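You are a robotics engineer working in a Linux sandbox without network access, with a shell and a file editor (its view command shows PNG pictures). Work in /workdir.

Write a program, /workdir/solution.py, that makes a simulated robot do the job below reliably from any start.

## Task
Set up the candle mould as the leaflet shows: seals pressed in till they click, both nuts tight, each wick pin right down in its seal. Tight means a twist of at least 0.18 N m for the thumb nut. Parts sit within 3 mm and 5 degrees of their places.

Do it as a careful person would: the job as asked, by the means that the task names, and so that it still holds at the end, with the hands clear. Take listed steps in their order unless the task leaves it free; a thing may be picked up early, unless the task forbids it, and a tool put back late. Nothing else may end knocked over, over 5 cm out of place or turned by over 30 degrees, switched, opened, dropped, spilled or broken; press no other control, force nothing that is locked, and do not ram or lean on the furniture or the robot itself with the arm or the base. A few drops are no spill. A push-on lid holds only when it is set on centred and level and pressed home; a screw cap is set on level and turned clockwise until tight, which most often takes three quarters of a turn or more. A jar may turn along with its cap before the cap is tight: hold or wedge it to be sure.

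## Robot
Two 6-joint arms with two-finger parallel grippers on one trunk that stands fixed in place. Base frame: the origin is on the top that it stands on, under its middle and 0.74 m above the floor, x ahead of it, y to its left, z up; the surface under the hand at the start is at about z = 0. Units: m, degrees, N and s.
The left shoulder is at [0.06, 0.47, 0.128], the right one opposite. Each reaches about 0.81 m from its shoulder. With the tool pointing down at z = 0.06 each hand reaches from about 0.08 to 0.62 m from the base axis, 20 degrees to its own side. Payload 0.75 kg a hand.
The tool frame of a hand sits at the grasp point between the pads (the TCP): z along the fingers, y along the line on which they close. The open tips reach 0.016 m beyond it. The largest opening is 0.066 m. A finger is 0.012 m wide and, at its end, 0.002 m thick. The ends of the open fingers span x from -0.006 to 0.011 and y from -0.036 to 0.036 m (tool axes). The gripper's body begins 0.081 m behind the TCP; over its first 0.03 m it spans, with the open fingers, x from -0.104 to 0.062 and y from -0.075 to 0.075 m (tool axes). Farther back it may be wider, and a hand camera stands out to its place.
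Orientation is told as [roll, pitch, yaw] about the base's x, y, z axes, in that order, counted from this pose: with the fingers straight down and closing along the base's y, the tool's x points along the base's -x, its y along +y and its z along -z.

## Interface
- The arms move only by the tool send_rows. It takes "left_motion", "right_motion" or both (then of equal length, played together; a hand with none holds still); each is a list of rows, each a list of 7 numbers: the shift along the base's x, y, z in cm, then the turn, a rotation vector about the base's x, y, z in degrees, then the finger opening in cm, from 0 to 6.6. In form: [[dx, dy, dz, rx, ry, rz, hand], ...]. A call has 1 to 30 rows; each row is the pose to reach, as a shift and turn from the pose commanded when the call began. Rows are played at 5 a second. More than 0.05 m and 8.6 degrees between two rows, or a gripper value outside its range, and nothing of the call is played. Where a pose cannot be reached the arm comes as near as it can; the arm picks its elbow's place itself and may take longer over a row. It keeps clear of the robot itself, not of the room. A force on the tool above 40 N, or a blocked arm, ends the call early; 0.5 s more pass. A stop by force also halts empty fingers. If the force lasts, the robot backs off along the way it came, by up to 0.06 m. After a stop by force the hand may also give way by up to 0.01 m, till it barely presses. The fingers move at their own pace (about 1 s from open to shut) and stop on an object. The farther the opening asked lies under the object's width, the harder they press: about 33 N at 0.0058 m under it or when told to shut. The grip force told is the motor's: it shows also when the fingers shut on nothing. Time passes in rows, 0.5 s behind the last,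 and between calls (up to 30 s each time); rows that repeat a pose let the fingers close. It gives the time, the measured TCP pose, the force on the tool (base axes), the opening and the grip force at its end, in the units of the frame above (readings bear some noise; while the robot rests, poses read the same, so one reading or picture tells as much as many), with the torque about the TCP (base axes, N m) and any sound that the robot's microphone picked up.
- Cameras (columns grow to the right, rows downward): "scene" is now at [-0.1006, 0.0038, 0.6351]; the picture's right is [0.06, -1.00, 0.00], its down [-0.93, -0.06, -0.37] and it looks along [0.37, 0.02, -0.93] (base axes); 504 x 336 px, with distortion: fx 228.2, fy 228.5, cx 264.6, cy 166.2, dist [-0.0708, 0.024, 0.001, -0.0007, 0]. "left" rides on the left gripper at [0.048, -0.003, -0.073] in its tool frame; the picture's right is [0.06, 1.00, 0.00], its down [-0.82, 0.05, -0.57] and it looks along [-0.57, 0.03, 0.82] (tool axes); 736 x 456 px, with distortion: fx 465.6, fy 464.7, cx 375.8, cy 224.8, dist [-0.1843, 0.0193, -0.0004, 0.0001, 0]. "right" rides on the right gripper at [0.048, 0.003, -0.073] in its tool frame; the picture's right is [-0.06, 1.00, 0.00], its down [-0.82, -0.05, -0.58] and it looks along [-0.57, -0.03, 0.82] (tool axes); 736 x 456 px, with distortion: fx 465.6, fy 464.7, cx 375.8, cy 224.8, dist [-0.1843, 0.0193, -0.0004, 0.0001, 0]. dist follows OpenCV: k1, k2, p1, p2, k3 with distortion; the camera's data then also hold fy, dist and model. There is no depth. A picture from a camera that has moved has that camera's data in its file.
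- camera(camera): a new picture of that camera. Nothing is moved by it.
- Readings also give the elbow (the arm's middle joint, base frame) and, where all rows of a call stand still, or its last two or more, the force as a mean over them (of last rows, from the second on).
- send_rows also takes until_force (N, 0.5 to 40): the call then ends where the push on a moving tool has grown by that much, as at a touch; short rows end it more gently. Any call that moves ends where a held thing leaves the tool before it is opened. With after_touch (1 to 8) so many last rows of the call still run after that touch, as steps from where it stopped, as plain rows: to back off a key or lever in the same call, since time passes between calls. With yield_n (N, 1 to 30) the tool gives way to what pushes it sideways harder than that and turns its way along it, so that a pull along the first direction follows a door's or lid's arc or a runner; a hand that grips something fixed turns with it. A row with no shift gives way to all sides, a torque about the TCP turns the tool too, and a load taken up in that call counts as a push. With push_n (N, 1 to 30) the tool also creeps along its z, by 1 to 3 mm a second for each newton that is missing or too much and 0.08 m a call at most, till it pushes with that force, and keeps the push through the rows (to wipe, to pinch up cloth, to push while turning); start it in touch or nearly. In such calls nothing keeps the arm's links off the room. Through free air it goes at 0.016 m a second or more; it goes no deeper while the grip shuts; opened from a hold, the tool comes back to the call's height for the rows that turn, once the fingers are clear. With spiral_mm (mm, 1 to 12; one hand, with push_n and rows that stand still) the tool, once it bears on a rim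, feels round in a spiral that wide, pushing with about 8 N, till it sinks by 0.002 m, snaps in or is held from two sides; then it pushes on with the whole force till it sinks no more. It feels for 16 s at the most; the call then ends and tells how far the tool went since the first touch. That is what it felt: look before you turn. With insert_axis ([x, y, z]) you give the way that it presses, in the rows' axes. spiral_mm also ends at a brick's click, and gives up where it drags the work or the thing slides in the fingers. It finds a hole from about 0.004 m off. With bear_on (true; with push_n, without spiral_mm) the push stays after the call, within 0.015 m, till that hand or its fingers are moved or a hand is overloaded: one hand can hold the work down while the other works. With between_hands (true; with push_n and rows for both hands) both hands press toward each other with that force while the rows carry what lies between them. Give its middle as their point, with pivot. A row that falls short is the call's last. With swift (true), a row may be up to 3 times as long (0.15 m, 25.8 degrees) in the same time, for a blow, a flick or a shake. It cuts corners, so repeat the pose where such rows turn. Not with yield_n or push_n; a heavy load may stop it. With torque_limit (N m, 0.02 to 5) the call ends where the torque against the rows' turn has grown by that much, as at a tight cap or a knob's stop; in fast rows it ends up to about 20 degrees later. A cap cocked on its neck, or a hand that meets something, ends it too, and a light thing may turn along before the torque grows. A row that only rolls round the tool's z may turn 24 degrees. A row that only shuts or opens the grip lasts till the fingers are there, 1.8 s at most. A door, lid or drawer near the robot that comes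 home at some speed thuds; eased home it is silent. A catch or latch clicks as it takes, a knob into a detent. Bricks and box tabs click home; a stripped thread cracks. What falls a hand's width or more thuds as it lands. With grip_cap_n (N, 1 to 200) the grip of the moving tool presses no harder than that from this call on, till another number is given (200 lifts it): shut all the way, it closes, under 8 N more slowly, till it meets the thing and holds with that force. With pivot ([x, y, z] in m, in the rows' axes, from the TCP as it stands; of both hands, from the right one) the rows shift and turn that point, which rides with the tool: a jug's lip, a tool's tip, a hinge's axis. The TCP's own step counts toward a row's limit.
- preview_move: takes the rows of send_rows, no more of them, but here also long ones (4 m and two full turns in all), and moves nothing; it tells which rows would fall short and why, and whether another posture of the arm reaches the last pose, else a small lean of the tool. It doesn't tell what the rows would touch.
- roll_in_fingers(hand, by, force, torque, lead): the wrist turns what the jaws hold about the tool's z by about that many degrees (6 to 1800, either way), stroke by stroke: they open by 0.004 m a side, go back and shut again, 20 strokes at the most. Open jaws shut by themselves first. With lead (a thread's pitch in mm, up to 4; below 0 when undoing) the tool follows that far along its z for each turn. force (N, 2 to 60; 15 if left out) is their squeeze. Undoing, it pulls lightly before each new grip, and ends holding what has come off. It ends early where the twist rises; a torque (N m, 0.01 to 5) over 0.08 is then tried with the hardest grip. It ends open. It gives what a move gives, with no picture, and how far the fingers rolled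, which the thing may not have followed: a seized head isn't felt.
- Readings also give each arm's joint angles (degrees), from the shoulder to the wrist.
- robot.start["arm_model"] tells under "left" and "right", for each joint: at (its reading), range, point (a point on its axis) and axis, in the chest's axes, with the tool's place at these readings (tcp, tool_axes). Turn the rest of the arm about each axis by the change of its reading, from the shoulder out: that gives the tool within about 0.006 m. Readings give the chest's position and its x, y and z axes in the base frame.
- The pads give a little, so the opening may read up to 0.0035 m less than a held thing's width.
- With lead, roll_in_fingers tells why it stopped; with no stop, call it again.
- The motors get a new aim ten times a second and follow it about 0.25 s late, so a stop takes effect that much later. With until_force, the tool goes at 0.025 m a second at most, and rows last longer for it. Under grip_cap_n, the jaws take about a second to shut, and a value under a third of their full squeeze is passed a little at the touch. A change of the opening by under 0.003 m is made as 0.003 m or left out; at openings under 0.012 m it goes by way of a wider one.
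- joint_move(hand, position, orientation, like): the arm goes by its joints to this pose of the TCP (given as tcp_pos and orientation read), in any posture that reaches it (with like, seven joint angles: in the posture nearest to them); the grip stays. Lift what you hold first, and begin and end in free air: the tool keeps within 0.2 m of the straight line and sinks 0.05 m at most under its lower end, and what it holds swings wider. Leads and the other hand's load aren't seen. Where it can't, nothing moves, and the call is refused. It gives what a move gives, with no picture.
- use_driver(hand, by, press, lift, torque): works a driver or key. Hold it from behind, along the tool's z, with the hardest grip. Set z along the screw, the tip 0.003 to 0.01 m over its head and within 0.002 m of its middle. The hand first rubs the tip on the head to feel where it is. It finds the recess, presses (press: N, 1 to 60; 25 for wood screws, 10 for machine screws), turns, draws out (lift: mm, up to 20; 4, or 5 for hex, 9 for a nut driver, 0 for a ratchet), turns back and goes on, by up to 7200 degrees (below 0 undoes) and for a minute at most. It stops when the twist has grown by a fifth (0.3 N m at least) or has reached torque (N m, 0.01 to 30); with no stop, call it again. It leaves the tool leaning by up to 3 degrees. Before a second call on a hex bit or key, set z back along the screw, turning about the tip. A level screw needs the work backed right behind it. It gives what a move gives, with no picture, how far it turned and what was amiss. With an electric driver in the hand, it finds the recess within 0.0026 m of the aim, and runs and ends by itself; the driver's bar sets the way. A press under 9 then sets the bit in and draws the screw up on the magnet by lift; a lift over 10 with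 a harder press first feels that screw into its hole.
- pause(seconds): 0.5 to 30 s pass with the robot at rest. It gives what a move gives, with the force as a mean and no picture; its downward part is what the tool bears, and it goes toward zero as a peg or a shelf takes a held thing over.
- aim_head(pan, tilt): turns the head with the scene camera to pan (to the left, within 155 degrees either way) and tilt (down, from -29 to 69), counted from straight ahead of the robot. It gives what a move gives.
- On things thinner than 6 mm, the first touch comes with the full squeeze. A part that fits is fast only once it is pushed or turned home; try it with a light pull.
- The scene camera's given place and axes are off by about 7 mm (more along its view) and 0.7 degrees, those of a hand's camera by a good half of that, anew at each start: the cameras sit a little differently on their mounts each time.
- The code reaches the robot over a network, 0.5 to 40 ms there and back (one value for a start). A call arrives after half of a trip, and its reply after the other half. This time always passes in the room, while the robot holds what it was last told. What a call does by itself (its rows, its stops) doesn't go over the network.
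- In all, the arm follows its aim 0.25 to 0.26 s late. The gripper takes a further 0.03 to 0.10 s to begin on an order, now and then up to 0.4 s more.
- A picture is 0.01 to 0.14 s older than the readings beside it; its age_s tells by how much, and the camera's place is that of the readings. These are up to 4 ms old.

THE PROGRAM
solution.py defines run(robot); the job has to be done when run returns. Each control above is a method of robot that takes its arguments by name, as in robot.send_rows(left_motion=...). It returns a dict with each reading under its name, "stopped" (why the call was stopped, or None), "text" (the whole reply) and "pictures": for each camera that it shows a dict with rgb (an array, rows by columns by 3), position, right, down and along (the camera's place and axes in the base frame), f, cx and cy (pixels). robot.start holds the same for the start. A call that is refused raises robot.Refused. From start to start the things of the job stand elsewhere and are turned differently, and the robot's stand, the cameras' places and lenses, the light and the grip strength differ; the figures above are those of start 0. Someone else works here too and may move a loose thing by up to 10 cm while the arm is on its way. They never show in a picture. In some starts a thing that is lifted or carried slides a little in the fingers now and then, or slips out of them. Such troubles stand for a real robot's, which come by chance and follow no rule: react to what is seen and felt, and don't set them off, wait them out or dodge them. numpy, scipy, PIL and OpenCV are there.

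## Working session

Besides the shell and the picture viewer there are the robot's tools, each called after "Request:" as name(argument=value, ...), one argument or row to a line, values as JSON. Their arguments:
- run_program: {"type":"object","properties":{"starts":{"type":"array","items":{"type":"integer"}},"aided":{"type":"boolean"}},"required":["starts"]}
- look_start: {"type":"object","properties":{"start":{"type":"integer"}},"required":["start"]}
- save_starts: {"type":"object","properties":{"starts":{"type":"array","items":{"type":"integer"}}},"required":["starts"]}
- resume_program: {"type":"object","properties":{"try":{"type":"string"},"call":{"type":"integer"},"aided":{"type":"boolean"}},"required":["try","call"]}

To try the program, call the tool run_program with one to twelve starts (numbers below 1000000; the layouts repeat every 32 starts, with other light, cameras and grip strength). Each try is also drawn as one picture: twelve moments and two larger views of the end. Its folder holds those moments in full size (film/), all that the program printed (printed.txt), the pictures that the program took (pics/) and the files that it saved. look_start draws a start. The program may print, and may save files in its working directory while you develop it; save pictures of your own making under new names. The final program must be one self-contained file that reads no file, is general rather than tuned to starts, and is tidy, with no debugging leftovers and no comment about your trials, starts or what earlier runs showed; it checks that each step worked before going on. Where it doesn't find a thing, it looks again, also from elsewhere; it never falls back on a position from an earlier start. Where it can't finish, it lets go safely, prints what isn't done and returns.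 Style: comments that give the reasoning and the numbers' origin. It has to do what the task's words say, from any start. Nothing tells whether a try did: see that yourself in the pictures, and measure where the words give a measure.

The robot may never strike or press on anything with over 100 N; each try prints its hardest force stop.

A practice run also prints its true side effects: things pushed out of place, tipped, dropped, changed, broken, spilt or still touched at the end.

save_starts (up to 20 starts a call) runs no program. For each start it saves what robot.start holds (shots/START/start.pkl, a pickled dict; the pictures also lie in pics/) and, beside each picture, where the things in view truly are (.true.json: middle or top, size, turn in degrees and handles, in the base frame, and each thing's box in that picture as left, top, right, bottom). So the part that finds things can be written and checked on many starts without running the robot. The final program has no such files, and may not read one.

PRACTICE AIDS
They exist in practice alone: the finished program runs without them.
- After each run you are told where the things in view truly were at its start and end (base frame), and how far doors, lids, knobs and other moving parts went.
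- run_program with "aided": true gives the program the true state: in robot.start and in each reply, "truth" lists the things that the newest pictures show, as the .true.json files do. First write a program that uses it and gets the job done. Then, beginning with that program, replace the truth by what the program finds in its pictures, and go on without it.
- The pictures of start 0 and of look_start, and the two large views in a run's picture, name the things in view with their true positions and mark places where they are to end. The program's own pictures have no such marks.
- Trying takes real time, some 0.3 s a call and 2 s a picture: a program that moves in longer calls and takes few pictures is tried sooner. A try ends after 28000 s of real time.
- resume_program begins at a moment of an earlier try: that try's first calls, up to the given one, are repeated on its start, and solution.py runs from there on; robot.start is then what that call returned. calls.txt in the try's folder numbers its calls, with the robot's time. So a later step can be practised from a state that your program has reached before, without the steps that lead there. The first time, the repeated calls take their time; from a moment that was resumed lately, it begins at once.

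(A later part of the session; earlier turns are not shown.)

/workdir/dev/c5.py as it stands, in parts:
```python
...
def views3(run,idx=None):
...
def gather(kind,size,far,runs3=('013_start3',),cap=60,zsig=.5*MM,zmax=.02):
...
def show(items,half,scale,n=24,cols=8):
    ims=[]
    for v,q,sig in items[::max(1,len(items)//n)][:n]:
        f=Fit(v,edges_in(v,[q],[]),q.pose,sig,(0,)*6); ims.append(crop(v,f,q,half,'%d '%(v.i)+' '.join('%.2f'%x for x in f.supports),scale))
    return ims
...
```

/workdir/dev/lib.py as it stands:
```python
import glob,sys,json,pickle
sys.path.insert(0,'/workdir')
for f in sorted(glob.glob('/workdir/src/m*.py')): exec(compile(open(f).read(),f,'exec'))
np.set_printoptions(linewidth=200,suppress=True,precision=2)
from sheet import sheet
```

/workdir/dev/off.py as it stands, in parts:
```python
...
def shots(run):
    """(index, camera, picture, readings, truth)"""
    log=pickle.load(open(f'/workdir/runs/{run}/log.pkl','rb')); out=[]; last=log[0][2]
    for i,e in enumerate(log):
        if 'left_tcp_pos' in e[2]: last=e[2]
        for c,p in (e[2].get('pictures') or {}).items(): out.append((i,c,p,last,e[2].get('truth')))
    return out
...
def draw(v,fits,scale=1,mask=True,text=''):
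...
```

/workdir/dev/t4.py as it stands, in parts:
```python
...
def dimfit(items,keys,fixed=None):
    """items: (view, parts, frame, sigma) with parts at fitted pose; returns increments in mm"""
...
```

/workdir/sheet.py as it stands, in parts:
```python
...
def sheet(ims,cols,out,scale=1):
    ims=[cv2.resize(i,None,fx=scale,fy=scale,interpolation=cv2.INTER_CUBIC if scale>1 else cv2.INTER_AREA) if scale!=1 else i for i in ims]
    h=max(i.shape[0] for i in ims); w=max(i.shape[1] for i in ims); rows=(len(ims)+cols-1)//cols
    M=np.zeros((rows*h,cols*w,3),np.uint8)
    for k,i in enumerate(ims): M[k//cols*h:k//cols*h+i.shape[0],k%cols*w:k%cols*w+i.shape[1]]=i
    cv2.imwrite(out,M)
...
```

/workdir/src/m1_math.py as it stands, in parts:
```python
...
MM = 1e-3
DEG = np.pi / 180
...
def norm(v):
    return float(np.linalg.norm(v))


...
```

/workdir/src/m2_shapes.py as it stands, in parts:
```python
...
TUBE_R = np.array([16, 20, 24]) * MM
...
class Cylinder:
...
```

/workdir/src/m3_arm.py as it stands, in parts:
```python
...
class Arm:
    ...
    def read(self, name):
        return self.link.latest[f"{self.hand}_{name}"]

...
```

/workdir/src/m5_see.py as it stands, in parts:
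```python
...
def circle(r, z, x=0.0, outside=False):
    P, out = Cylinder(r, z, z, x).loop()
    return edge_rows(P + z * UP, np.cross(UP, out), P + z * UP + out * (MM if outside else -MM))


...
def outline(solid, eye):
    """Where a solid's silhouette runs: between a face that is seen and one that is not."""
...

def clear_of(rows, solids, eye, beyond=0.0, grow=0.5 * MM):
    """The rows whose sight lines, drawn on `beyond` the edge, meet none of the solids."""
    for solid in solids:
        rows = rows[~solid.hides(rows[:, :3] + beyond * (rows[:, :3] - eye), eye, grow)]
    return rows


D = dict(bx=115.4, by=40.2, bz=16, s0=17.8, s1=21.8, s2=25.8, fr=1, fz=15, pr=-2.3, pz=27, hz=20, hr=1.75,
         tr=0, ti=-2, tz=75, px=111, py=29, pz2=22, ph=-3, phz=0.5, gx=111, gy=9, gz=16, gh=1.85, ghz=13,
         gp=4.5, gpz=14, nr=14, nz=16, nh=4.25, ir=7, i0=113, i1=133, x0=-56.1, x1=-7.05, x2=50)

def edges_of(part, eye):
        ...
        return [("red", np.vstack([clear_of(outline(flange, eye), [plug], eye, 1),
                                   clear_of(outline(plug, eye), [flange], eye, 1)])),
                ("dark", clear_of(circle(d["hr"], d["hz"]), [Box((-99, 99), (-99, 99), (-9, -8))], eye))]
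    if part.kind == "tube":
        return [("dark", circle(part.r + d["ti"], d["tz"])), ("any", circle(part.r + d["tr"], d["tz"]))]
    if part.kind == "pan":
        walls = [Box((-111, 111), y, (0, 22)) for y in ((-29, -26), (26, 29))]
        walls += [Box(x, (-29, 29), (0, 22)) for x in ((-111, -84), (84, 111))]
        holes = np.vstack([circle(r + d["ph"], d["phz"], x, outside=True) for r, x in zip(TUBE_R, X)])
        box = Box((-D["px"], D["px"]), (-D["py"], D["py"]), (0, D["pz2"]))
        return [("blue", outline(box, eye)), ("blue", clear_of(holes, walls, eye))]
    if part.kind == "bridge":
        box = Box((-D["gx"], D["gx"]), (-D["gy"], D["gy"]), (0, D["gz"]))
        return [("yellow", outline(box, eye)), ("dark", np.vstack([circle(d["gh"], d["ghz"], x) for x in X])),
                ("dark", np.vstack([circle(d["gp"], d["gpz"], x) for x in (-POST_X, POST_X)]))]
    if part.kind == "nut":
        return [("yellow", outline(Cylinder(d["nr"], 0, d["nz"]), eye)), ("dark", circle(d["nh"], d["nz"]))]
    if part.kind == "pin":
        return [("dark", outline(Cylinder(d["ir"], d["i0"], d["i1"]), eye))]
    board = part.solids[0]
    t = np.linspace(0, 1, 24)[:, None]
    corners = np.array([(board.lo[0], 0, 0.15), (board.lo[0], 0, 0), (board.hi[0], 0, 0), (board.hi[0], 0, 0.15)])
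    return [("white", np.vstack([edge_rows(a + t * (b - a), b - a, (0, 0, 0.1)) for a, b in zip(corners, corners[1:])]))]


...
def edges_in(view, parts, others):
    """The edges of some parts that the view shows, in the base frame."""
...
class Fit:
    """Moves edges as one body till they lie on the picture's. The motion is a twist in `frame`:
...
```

View /workdir/v/a.png

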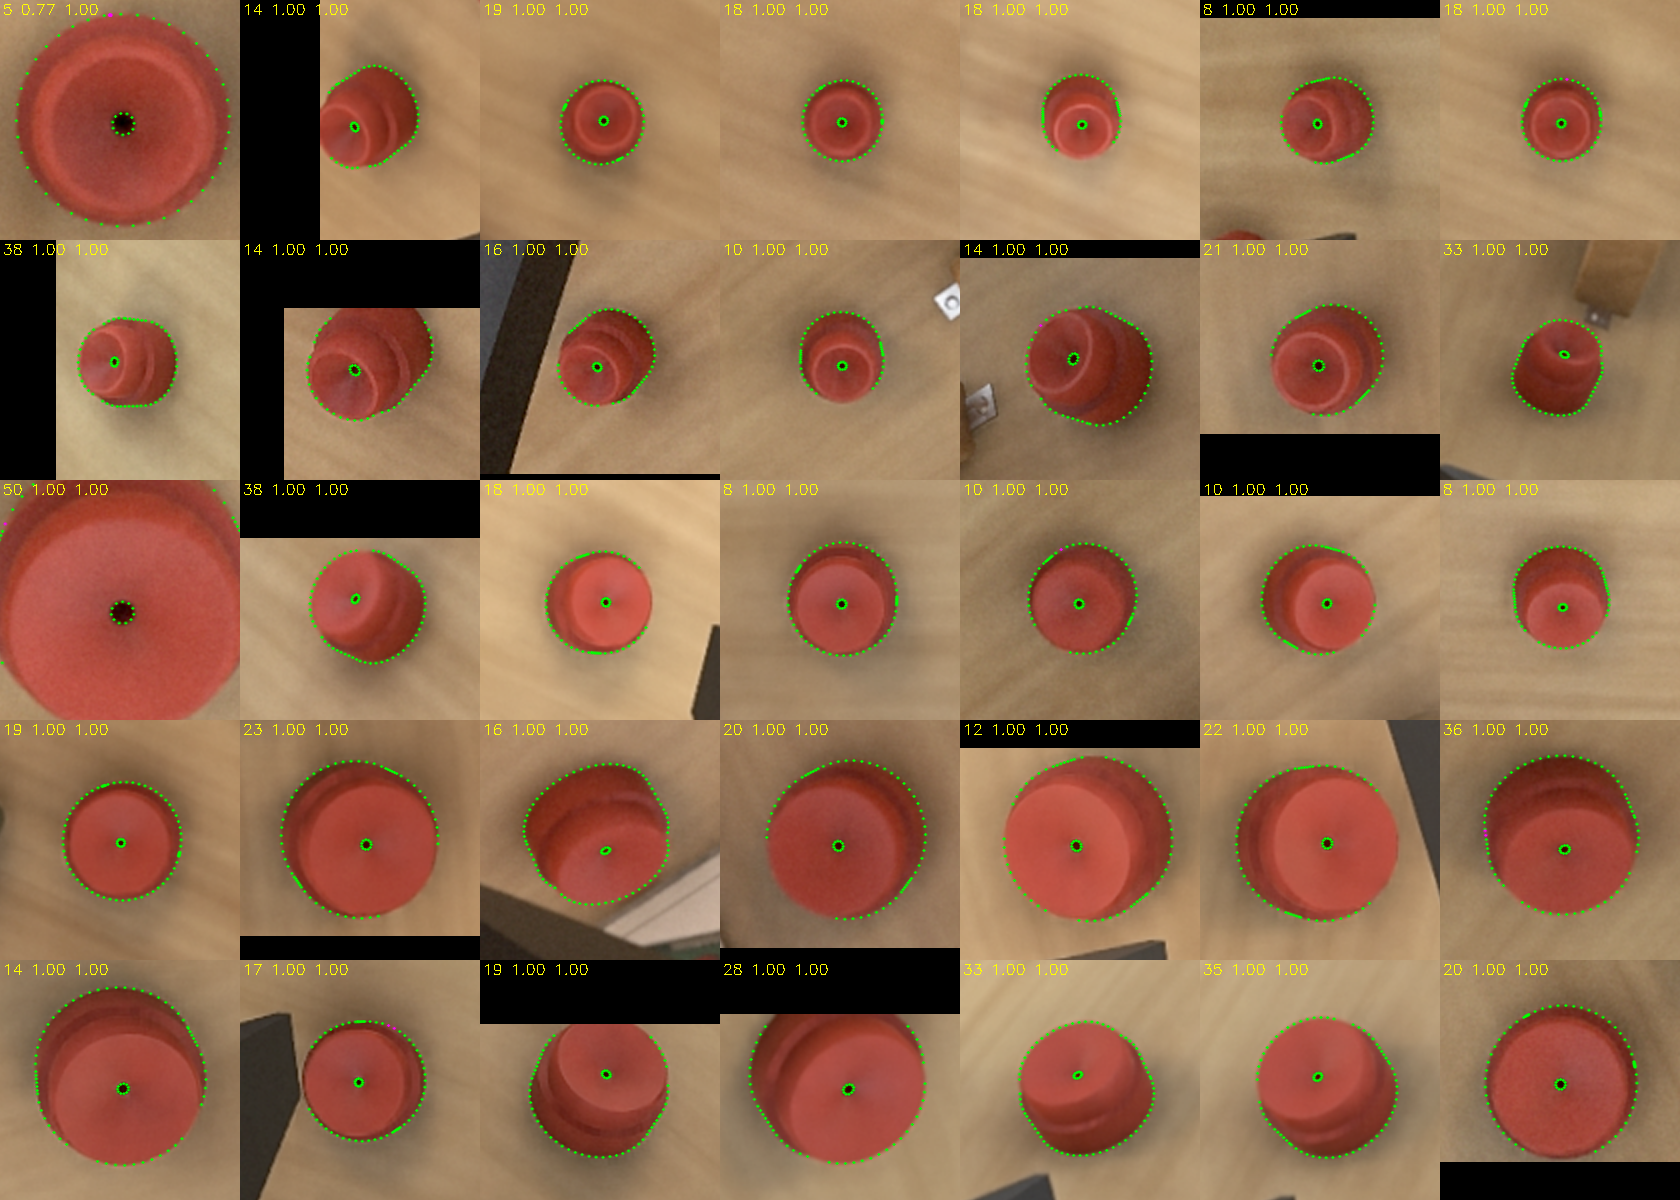

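```bash
cd /workdir/dev; sed -i 's/fr=1, fz=15, pr=-2.3, pz=27, hz=20, hr=1.75/fr=.8, fz=15.5, pr=-2.7, pz=24.5, hz=18.15, hr=1.65/' ../src/m5_see.py; cat > c6.py <<'E'
from c5 import *
ims=[]
items=gather('tube',None,.42); print(len(items))
for k in range(4): dimfit(items,'tr,ti,tz'.split(','))
ims+=show(items,60,2,21)
items=gather('nut',None,.42,('016_start3',)); print(len(items))
for k in range(4): dimfit(items,'nr,nz,nh'.split(','))
ims+=show(items,40,3,21)
sheet(ims,7,'/workdir/v/a.png')
E
time python3 c6.py
```

```text
43
{'tr': -0.01, 'ti': -2.0, 'tz': 74.52} sd [0.05 0.04 0.59] res 0.28
{'tr': -0.01, 'ti': -1.99, 'tz': 74.38} sd [0.05 0.04 0.59] res 0.27
{'tr': 0.01, 'ti': -1.97, 'tz': 74.18} sd [0.05 0.04 0.59] res 0.27
{'tr': 0.01, 'ti': -1.97, 'tz': 74.05} sd [0.05 0.04 0.59] res 0.27
60
{'nr': 13.51, 'nz': 17.2, 'nh': 4.05} sd [0.03 0.2  0.03] res 0.59
{'nr': 13.32, 'nz': 17.49, 'nh': 3.99} sd [0.03 0.2  0.03] res 0.40
{'nr': 13.24, 'nz': 17.51, 'nh': 3.98} sd [0.03 0.2  0.03] res 0.36
{'nr': 13.21, 'nz': 17.4, 'nh': 3.98} sd [0.02 0.2  0.03] res 0.36
real	0m19.915s
user	0m18.336s
sys	0m1.917s
```

View /workdir/v/a.png

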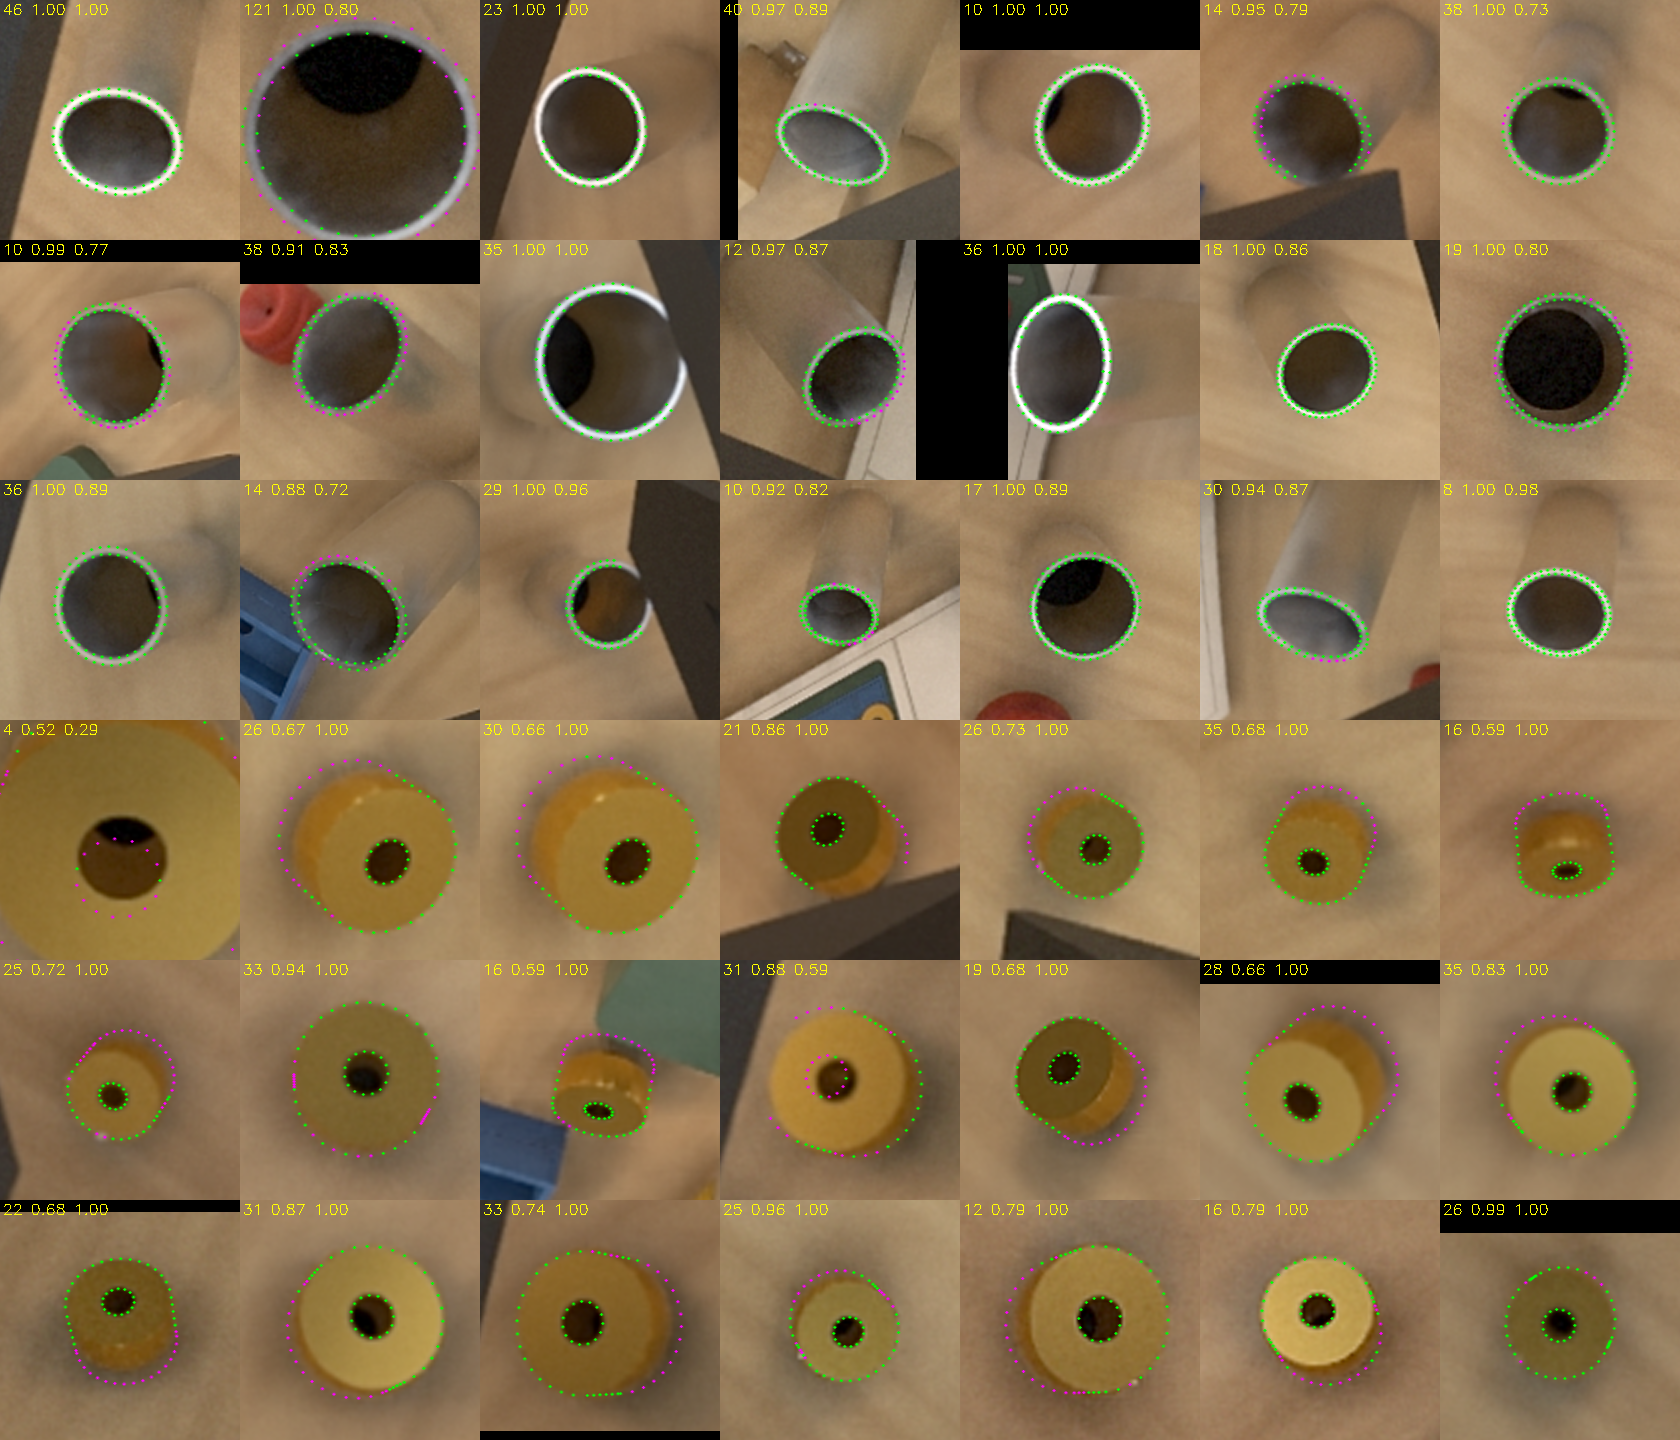

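```bash
cd /workdir; python3 - <<'E'
import sys; sys.path.insert(0,'dev')
from off import *
ims=[]
for run,idx in (('016_start3',(4,9,14,20)),('014_start3',(112,117,122)),('015_start3',(12,21,29,34,39,49)),('018_start3',(5,9,11,16,25))):
  for i,c,p,r,_ in shots(run):
    if i in idx:
        im=np.ascontiguousarray((255*(p['rgb'][:,:,::-1]/255.)**.75).astype(np.uint8)); cv2.putText(im,f'{run[:3]} {i} {c}',(4,24),0,1,(0,255,255),2); ims.append(im)
sheet(ims,4,'v/a.png',0.66)
E
```

```text
(no output)
```

View /workdir/v/a.png

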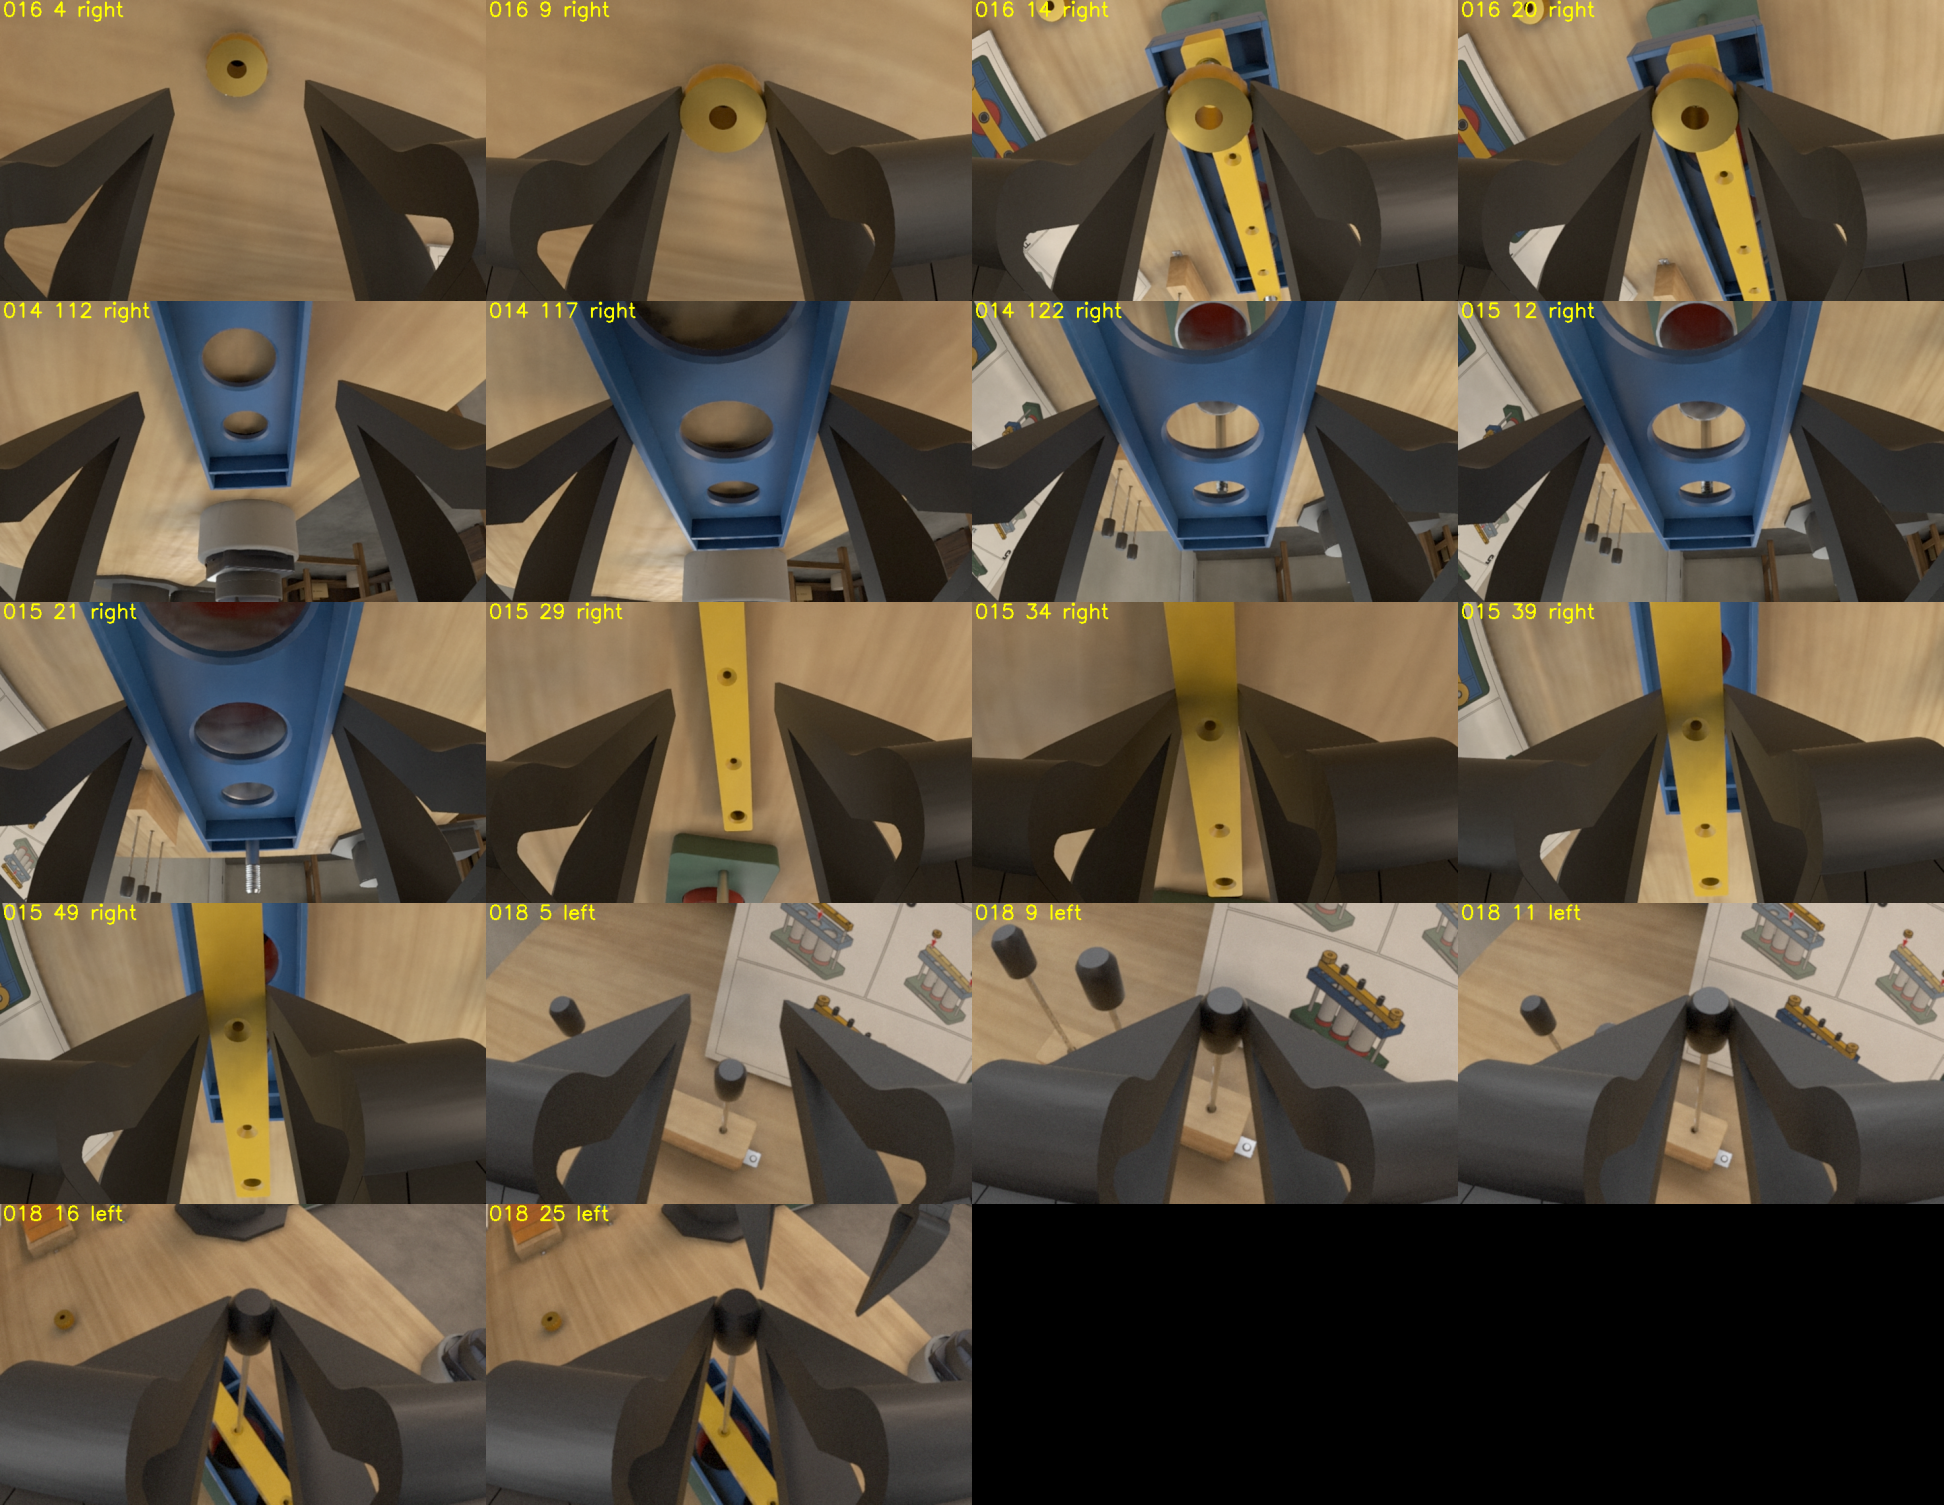

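```bash
cd /workdir/dev; python3 - <<'E'
s=open('../src/m5_see.py').read()
s=s.replace('''def clear_of(''','''def bore(r, depth, x, eye):
    """The outline of what is seen through a hole in a plate: each rim where the sight line
    passes inside the other."""
    rows = []
    for z, other in ((0, depth), (depth, 0)):
        rim = circle(r, z, x, outside=True)
        through = rim[:, :2] + (eye[:2] - rim[:, :2]) * (other - z) / (eye[2] - z)
        rows.append(rim[np.linalg.norm(through - (x, 0), axis=1) < r])
    return np.vstack(rows)


def clear_of(''')
s=s.replace('''holes = np.vstack([circle(r + d["ph"], d["phz"], x, outside=True) for r, x in zip(TUBE_R, X)])''','''holes = np.vstack([bore(r + d["ph"], d["phz"], x, eye) for r, x in zip(TUBE_R, X)])''')
s=s.replace("ph=-3, phz=0.5","ph=-3, phz=2.5").replace("nr=14, nz=16, nh=4.25","nr=13.3, n0=4, nz=16, nh=4").replace('Cylinder(d["nr"], 0, d["nz"])','Cylinder(d["nr"], d["n0"], d["nz"])')
open('../src/m5_see.py','w').write(s)
E
cat > c6.py <<'E'
from c5 import *
ims=[]
items=gather('nut',None,.42,()); print(len(items))
for k in range(4): dimfit(items,'nr,n0,nz,nh'.split(','))
a=show(items,40,2,12)
items=gather('pan',None,.5,('014_start3',)); print(len(items))
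for k in range(4): dimfit(items,'px,py,pz2,ph,phz'.split(','))
ims+=show(items,160,1,10)
items=gather('bridge',None,.5,('015_start3',)); print(len(items))
for k in range(4): dimfit(items,'gx,gy,gz,gh,ghz,gp,gpz'.split(','))
ims+=show(items,160,1,10)
sheet(ims,5,'/workdir/v/a.png')
E
time python3 c6.py
```

```text
57
{'nr': 13.29, 'n0': 5.13, 'nz': 15.83, 'nh': 3.84} sd [0.05 0.92 0.87 0.26] res 0.36
{'nr': 13.28, 'n0': 5.5, 'nz': 16.03, 'nh': 3.96} sd [0.05 1.02 0.98 0.03] res 0.29
{'nr': 13.27, 'n0': 5.62, 'nz': 16.12, 'nh': 3.98} sd [0.05 1.02 0.98 0.03] res 0.28
{'nr': 13.27, 'n0': 5.82, 'nz': 16.31, 'nh': 3.98} sd [0.05 1.02 0.98 0.03] res 0.27
12
{'px': 110.85, 'py': 28.83, 'pz2': 21.03, 'ph': -2.56, 'phz': 4.41} sd [0.11 0.06 0.27 0.06 0.45] res 0.47
{'px': 111.06, 'py': 28.82, 'pz2': 20.58, 'ph': -2.34, 'phz': 5.27} sd [0.1  0.05 0.22 0.05 0.36] res 0.41
{'px': 111.15, 'py': 28.85, 'pz2': 20.04, 'ph': -2.23, 'phz': 5.74} sd [0.1  0.05 0.22 0.05 0.35] res 0.40
{'px': 111.24, 'py': 28.89, 'pz2': 19.5, 'ph': -2.18, 'phz': 5.94} sd [0.09 0.05 0.21 0.04 0.33] res 0.40
9
{'gx': 110.75, 'gy': 9.04, 'gz': 15.45, 'gh': 1.88, 'ghz': 12.53, 'gp': 4.32, 'gpz': 13.76} sd [0.17 0.09 0.36 0.07 0.25 0.07 0.24] res 0.27
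{'gx': 110.64, 'gy': 9.0, 'gz': 15.68, 'gh': 1.88, 'ghz': 12.63, 'gp': 4.28, 'gpz': 13.88} sd [0.15 0.09 0.34 0.06 0.25 0.06 0.24] res 0.22
{'gx': 110.63, 'gy': 8.98, 'gz': 15.76, 'gh': 1.88, 'ghz': 12.67, 'gp': 4.27, 'gpz': 13.92} sd [0.16 0.09 0.35 0.07 0.25 0.06 0.24] res 0.22
{'gx': 110.64, 'gy': 8.98, 'gz': 15.78, 'gh': 1.88, 'ghz': 12.7, 'gp': 4.27, 'gpz': 13.94} sd [0.16 0.09 0.35 0.06 0.25 0.06 0.24] res 0.22
real	0m28.348s
user	0m26.393s
sys	0m2.132s
```

View /workdir/v/a.png

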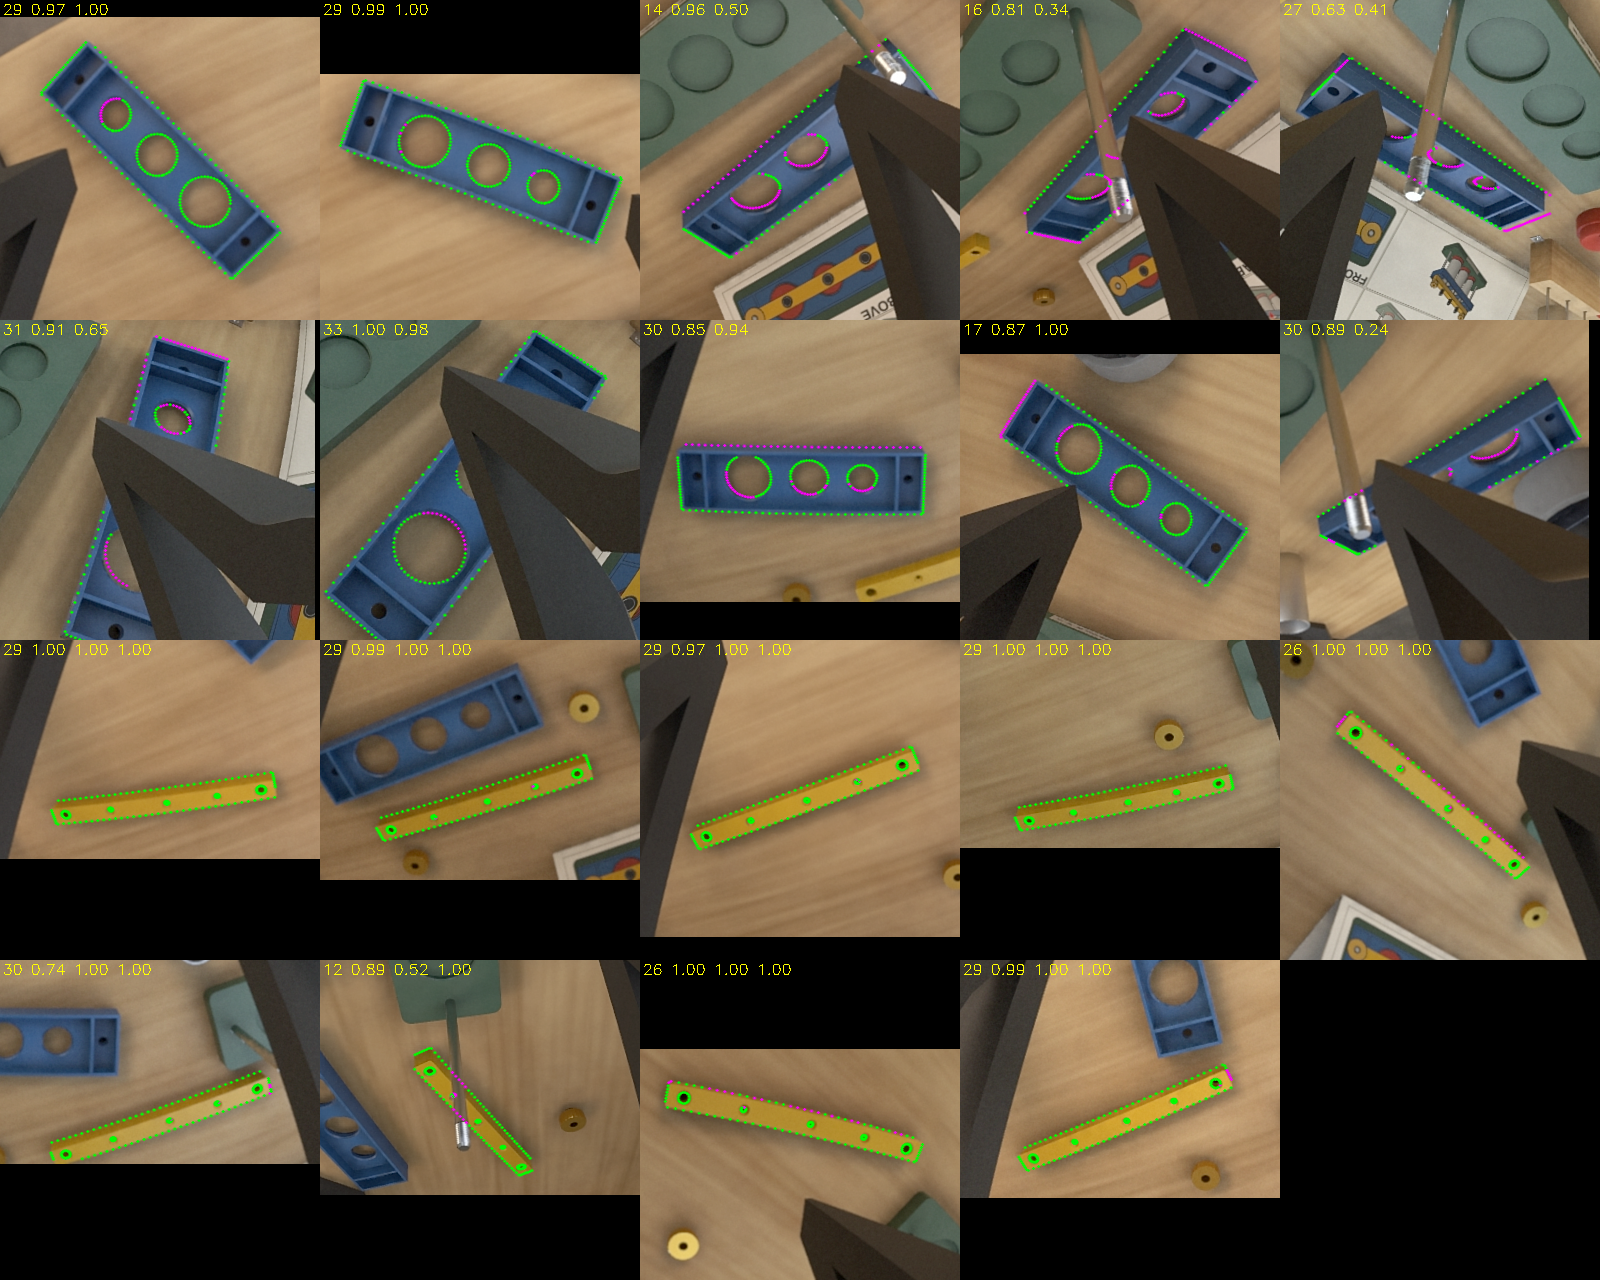

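```bash
cd /workdir/dev; python3 - <<'E'
s=open('../src/m5_see.py').read()
s=s.replace("def bore(r, depth, x, eye):","def bore(r, z0, z1, x, eye):").replace("((0, depth), (depth, 0))","((z0, z1), (z1, z0))")
s=s.replace('bore(r + d["ph"], d["phz"], x, eye)','bore(r + d["ph"], d["ph0"], d["phz"], x, eye)').replace("ph=-3, phz=2.5","ph=-2.3, ph0=5, phz=7").replace("nr=13.3, n0=4","nr=13.3, n0=5.5")
s=s.replace("gx=111, gy=9, gz=16, gh=1.85, ghz=13","gx=110.8, gy=9, gz=16, gh=1.9, ghz=12.8").replace("gp=4.5, gpz=14","gp=4.3, gpz=14")
open('../src/m5_see.py','w').write(s)
E
cat > c6.py <<'E'
from c5 import *
ims=[]
items=gather('pan',None,.5,()); print(len(items))
close=[]
for run,idx in (('014_start3',(112,117,122)),('015_start3',(12,21))):
    for v,parts in views3(run,idx):
        p=[p for p in parts if p.kind=='pan'][0]; sig=[5*MM]*3+[2*DEG]*3
        f=Fit(v,edges_in(v,[p],[]),p.pose,sig,(5*MM,5*MM,4*MM,0,0,0),(9,6,4,3,2)); p.pose=f.motion@p.pose; print(v.i,f.supports,f.x*[1e3,1e3,1e3,57,57,57]); close.append((v,p,sig))
for k in range(6): dimfit(items+close,'px,py,pz2,ph,ph0,phz'.split(','))
for v,p,sig in close:
    f=Fit(v,edges_in(v,[p],[]),p.pose,sig,(0,)*6); ims.append(draw(v,[f]))
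ims.append(cv2.resize(np.vstack([np.hstack(show(items,160,1,6)[k:k+3]) for k in(0,3)]),(736,456)))
sheet(ims,2,'/workdir/v/a.png')
E
time python3 c6.py
```

```text
12
112 [np.float32(0.9738562), np.float32(0.8046546)] [-1.02  0.03 -3.04  0.11 -0.32 -0.21]
117 [np.float32(0.77837604), np.float32(0.4015366)] [-2.42  0.61 -2.56  0.06 -0.57  0.02]
122 [np.float32(0.7619658), np.float32(0.5249409)] [-1.79  0.66 -2.07 -0.83 -0.89 -0.29]
12 [np.float32(0.7813675), np.float32(0.46749407)] [-2.25  0.36 -2.2  -0.21 -0.5  -0.36]
21 [np.float32(0.6982051), np.float32(0.5377659)] [-0.56  0.53 -2.87  0.44 -0.13 -0.28]
{'px': 110.84, 'py': 28.85, 'pz2': 21.71, 'ph': -2.42, 'ph0': 5.05, 'phz': 6.77} sd [0.1  0.05 0.23 0.04 0.21 0.21] res 0.42
{'px': 110.96, 'py': 28.85, 'pz2': 21.5, 'ph': -2.44, 'ph0': 5.08, 'phz': 6.79} sd [0.1  0.05 0.21 0.04 0.2  0.21] res 0.39
{'px': 111.01, 'py': 28.84, 'pz2': 21.38, 'ph': -2.44, 'ph0': 5.1, 'phz': 6.89} sd [0.09 0.05 0.21 0.04 0.2  0.21] res 0.37
{'px': 111.05, 'py': 28.84, 'pz2': 21.3, 'ph': -2.43, 'ph0': 5.11, 'phz': 7.11} sd [0.09 0.05 0.2  0.04 0.2  0.21] res 0.36
{'px': 111.05, 'py': 28.84, 'pz2': 21.25, 'ph': -2.41, 'ph0': 5.07, 'phz': 7.38} sd [0.09 0.05 0.2  0.04 0.2  0.21] res 0.36
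{'px': 111.06, 'py': 28.84, 'pz2': 21.22, 'ph': -2.39, 'ph0': 4.99, 'phz': 7.68} sd [0.09 0.05 0.2  0.04 0.19 0.2 ] res 0.36
real	0m13.316s
user	0m12.213s
sys	0m0.810s
```

View /workdir/v/a.png

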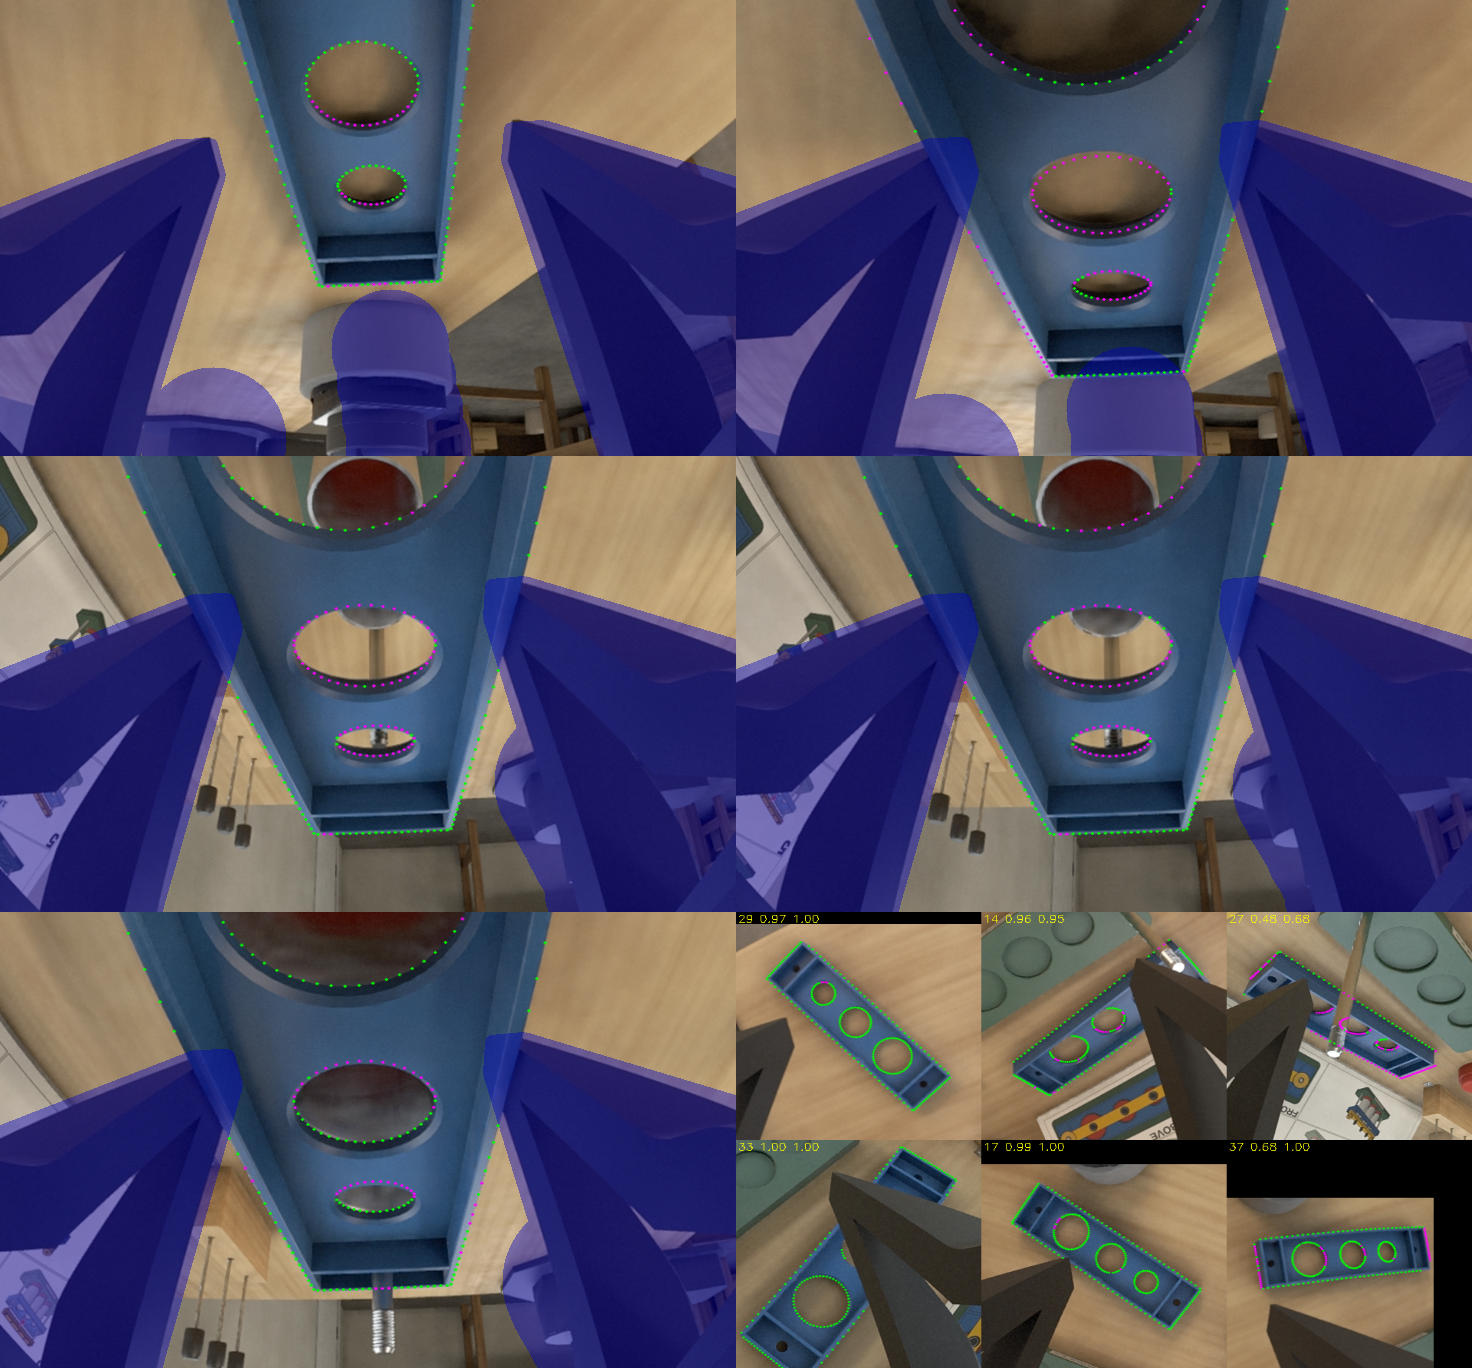

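```bash
cd /workdir/dev; python3 - <<'E'
s=open('../src/m5_see.py').read()
s=s.replace('''return [("blue", outline(box, eye)), ("blue", clear_of(holes, walls, eye))]''','''return [("blue", outline(box, eye)), ("any", clear_of(holes, walls, eye))]''').replace("ph=-2.3, ph0=5, phz=7","ph=-2.3, ph0=4.5, phz=8")
open('../src/m5_see.py','w').write(s)
E
time python3 c6.py
```

```text
12
112 [np.float32(0.92875814), np.float32(1.0)] [-0.6   0.01 -3.04  0.04 -0.03 -0.18]
117 [np.float32(0.6057265), np.float32(0.96288586)] [-0.82  0.73 -2.13 -0.11  0.18 -0.22]
122 [np.float32(0.7654701), np.float32(0.9725375)] [-0.8   0.88 -2.16  0.13 -0.52 -0.11]
12 [np.float32(0.7652137), np.float32(0.9775816)] [-1.01  0.47 -2.18  0.19 -0.22 -0.25]
21 [np.float32(0.7402564), np.float32(0.8619355)] [-3.24  0.56 -3.    0.56 -0.5  -0.41]
{'px': 110.82, 'py': 28.84, 'pz2': 21.4, 'ph': -2.37, 'ph0': 4.35, 'phz': 7.87} sd [0.09 0.05 0.21 0.03 0.19 0.18] res 0.41
{'px': 110.96, 'py': 28.84, 'pz2': 21.13, 'ph': -2.36, 'ph0': 4.22, 'phz': 7.88} sd [0.09 0.05 0.19 0.03 0.18 0.17] res 0.35
{'px': 110.98, 'py': 28.83, 'pz2': 20.96, 'ph': -2.34, 'ph0': 4.09, 'phz': 7.83} sd [0.09 0.04 0.19 0.03 0.17 0.17] res 0.34
{'px': 110.99, 'py': 28.83, 'pz2': 20.87, 'ph': -2.34, 'ph0': 4.01, 'phz': 7.79} sd [0.09 0.04 0.19 0.03 0.17 0.17] res 0.34
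{'px': 111.0, 'py': 28.83, 'pz2': 20.81, 'ph': -2.33, 'ph0': 3.96, 'phz': 7.77} sd [0.09 0.04 0.19 0.03 0.17 0.17] res 0.33
{'px': 111.0, 'py': 28.83, 'pz2': 20.74, 'ph': -2.33, 'ph0': 3.89, 'phz': 7.72} sd [0.09 0.04 0.19 0.03 0.17 0.17] res 0.33
real	0m11.252s
user	0m10.698s
sys	0m0.640s
```

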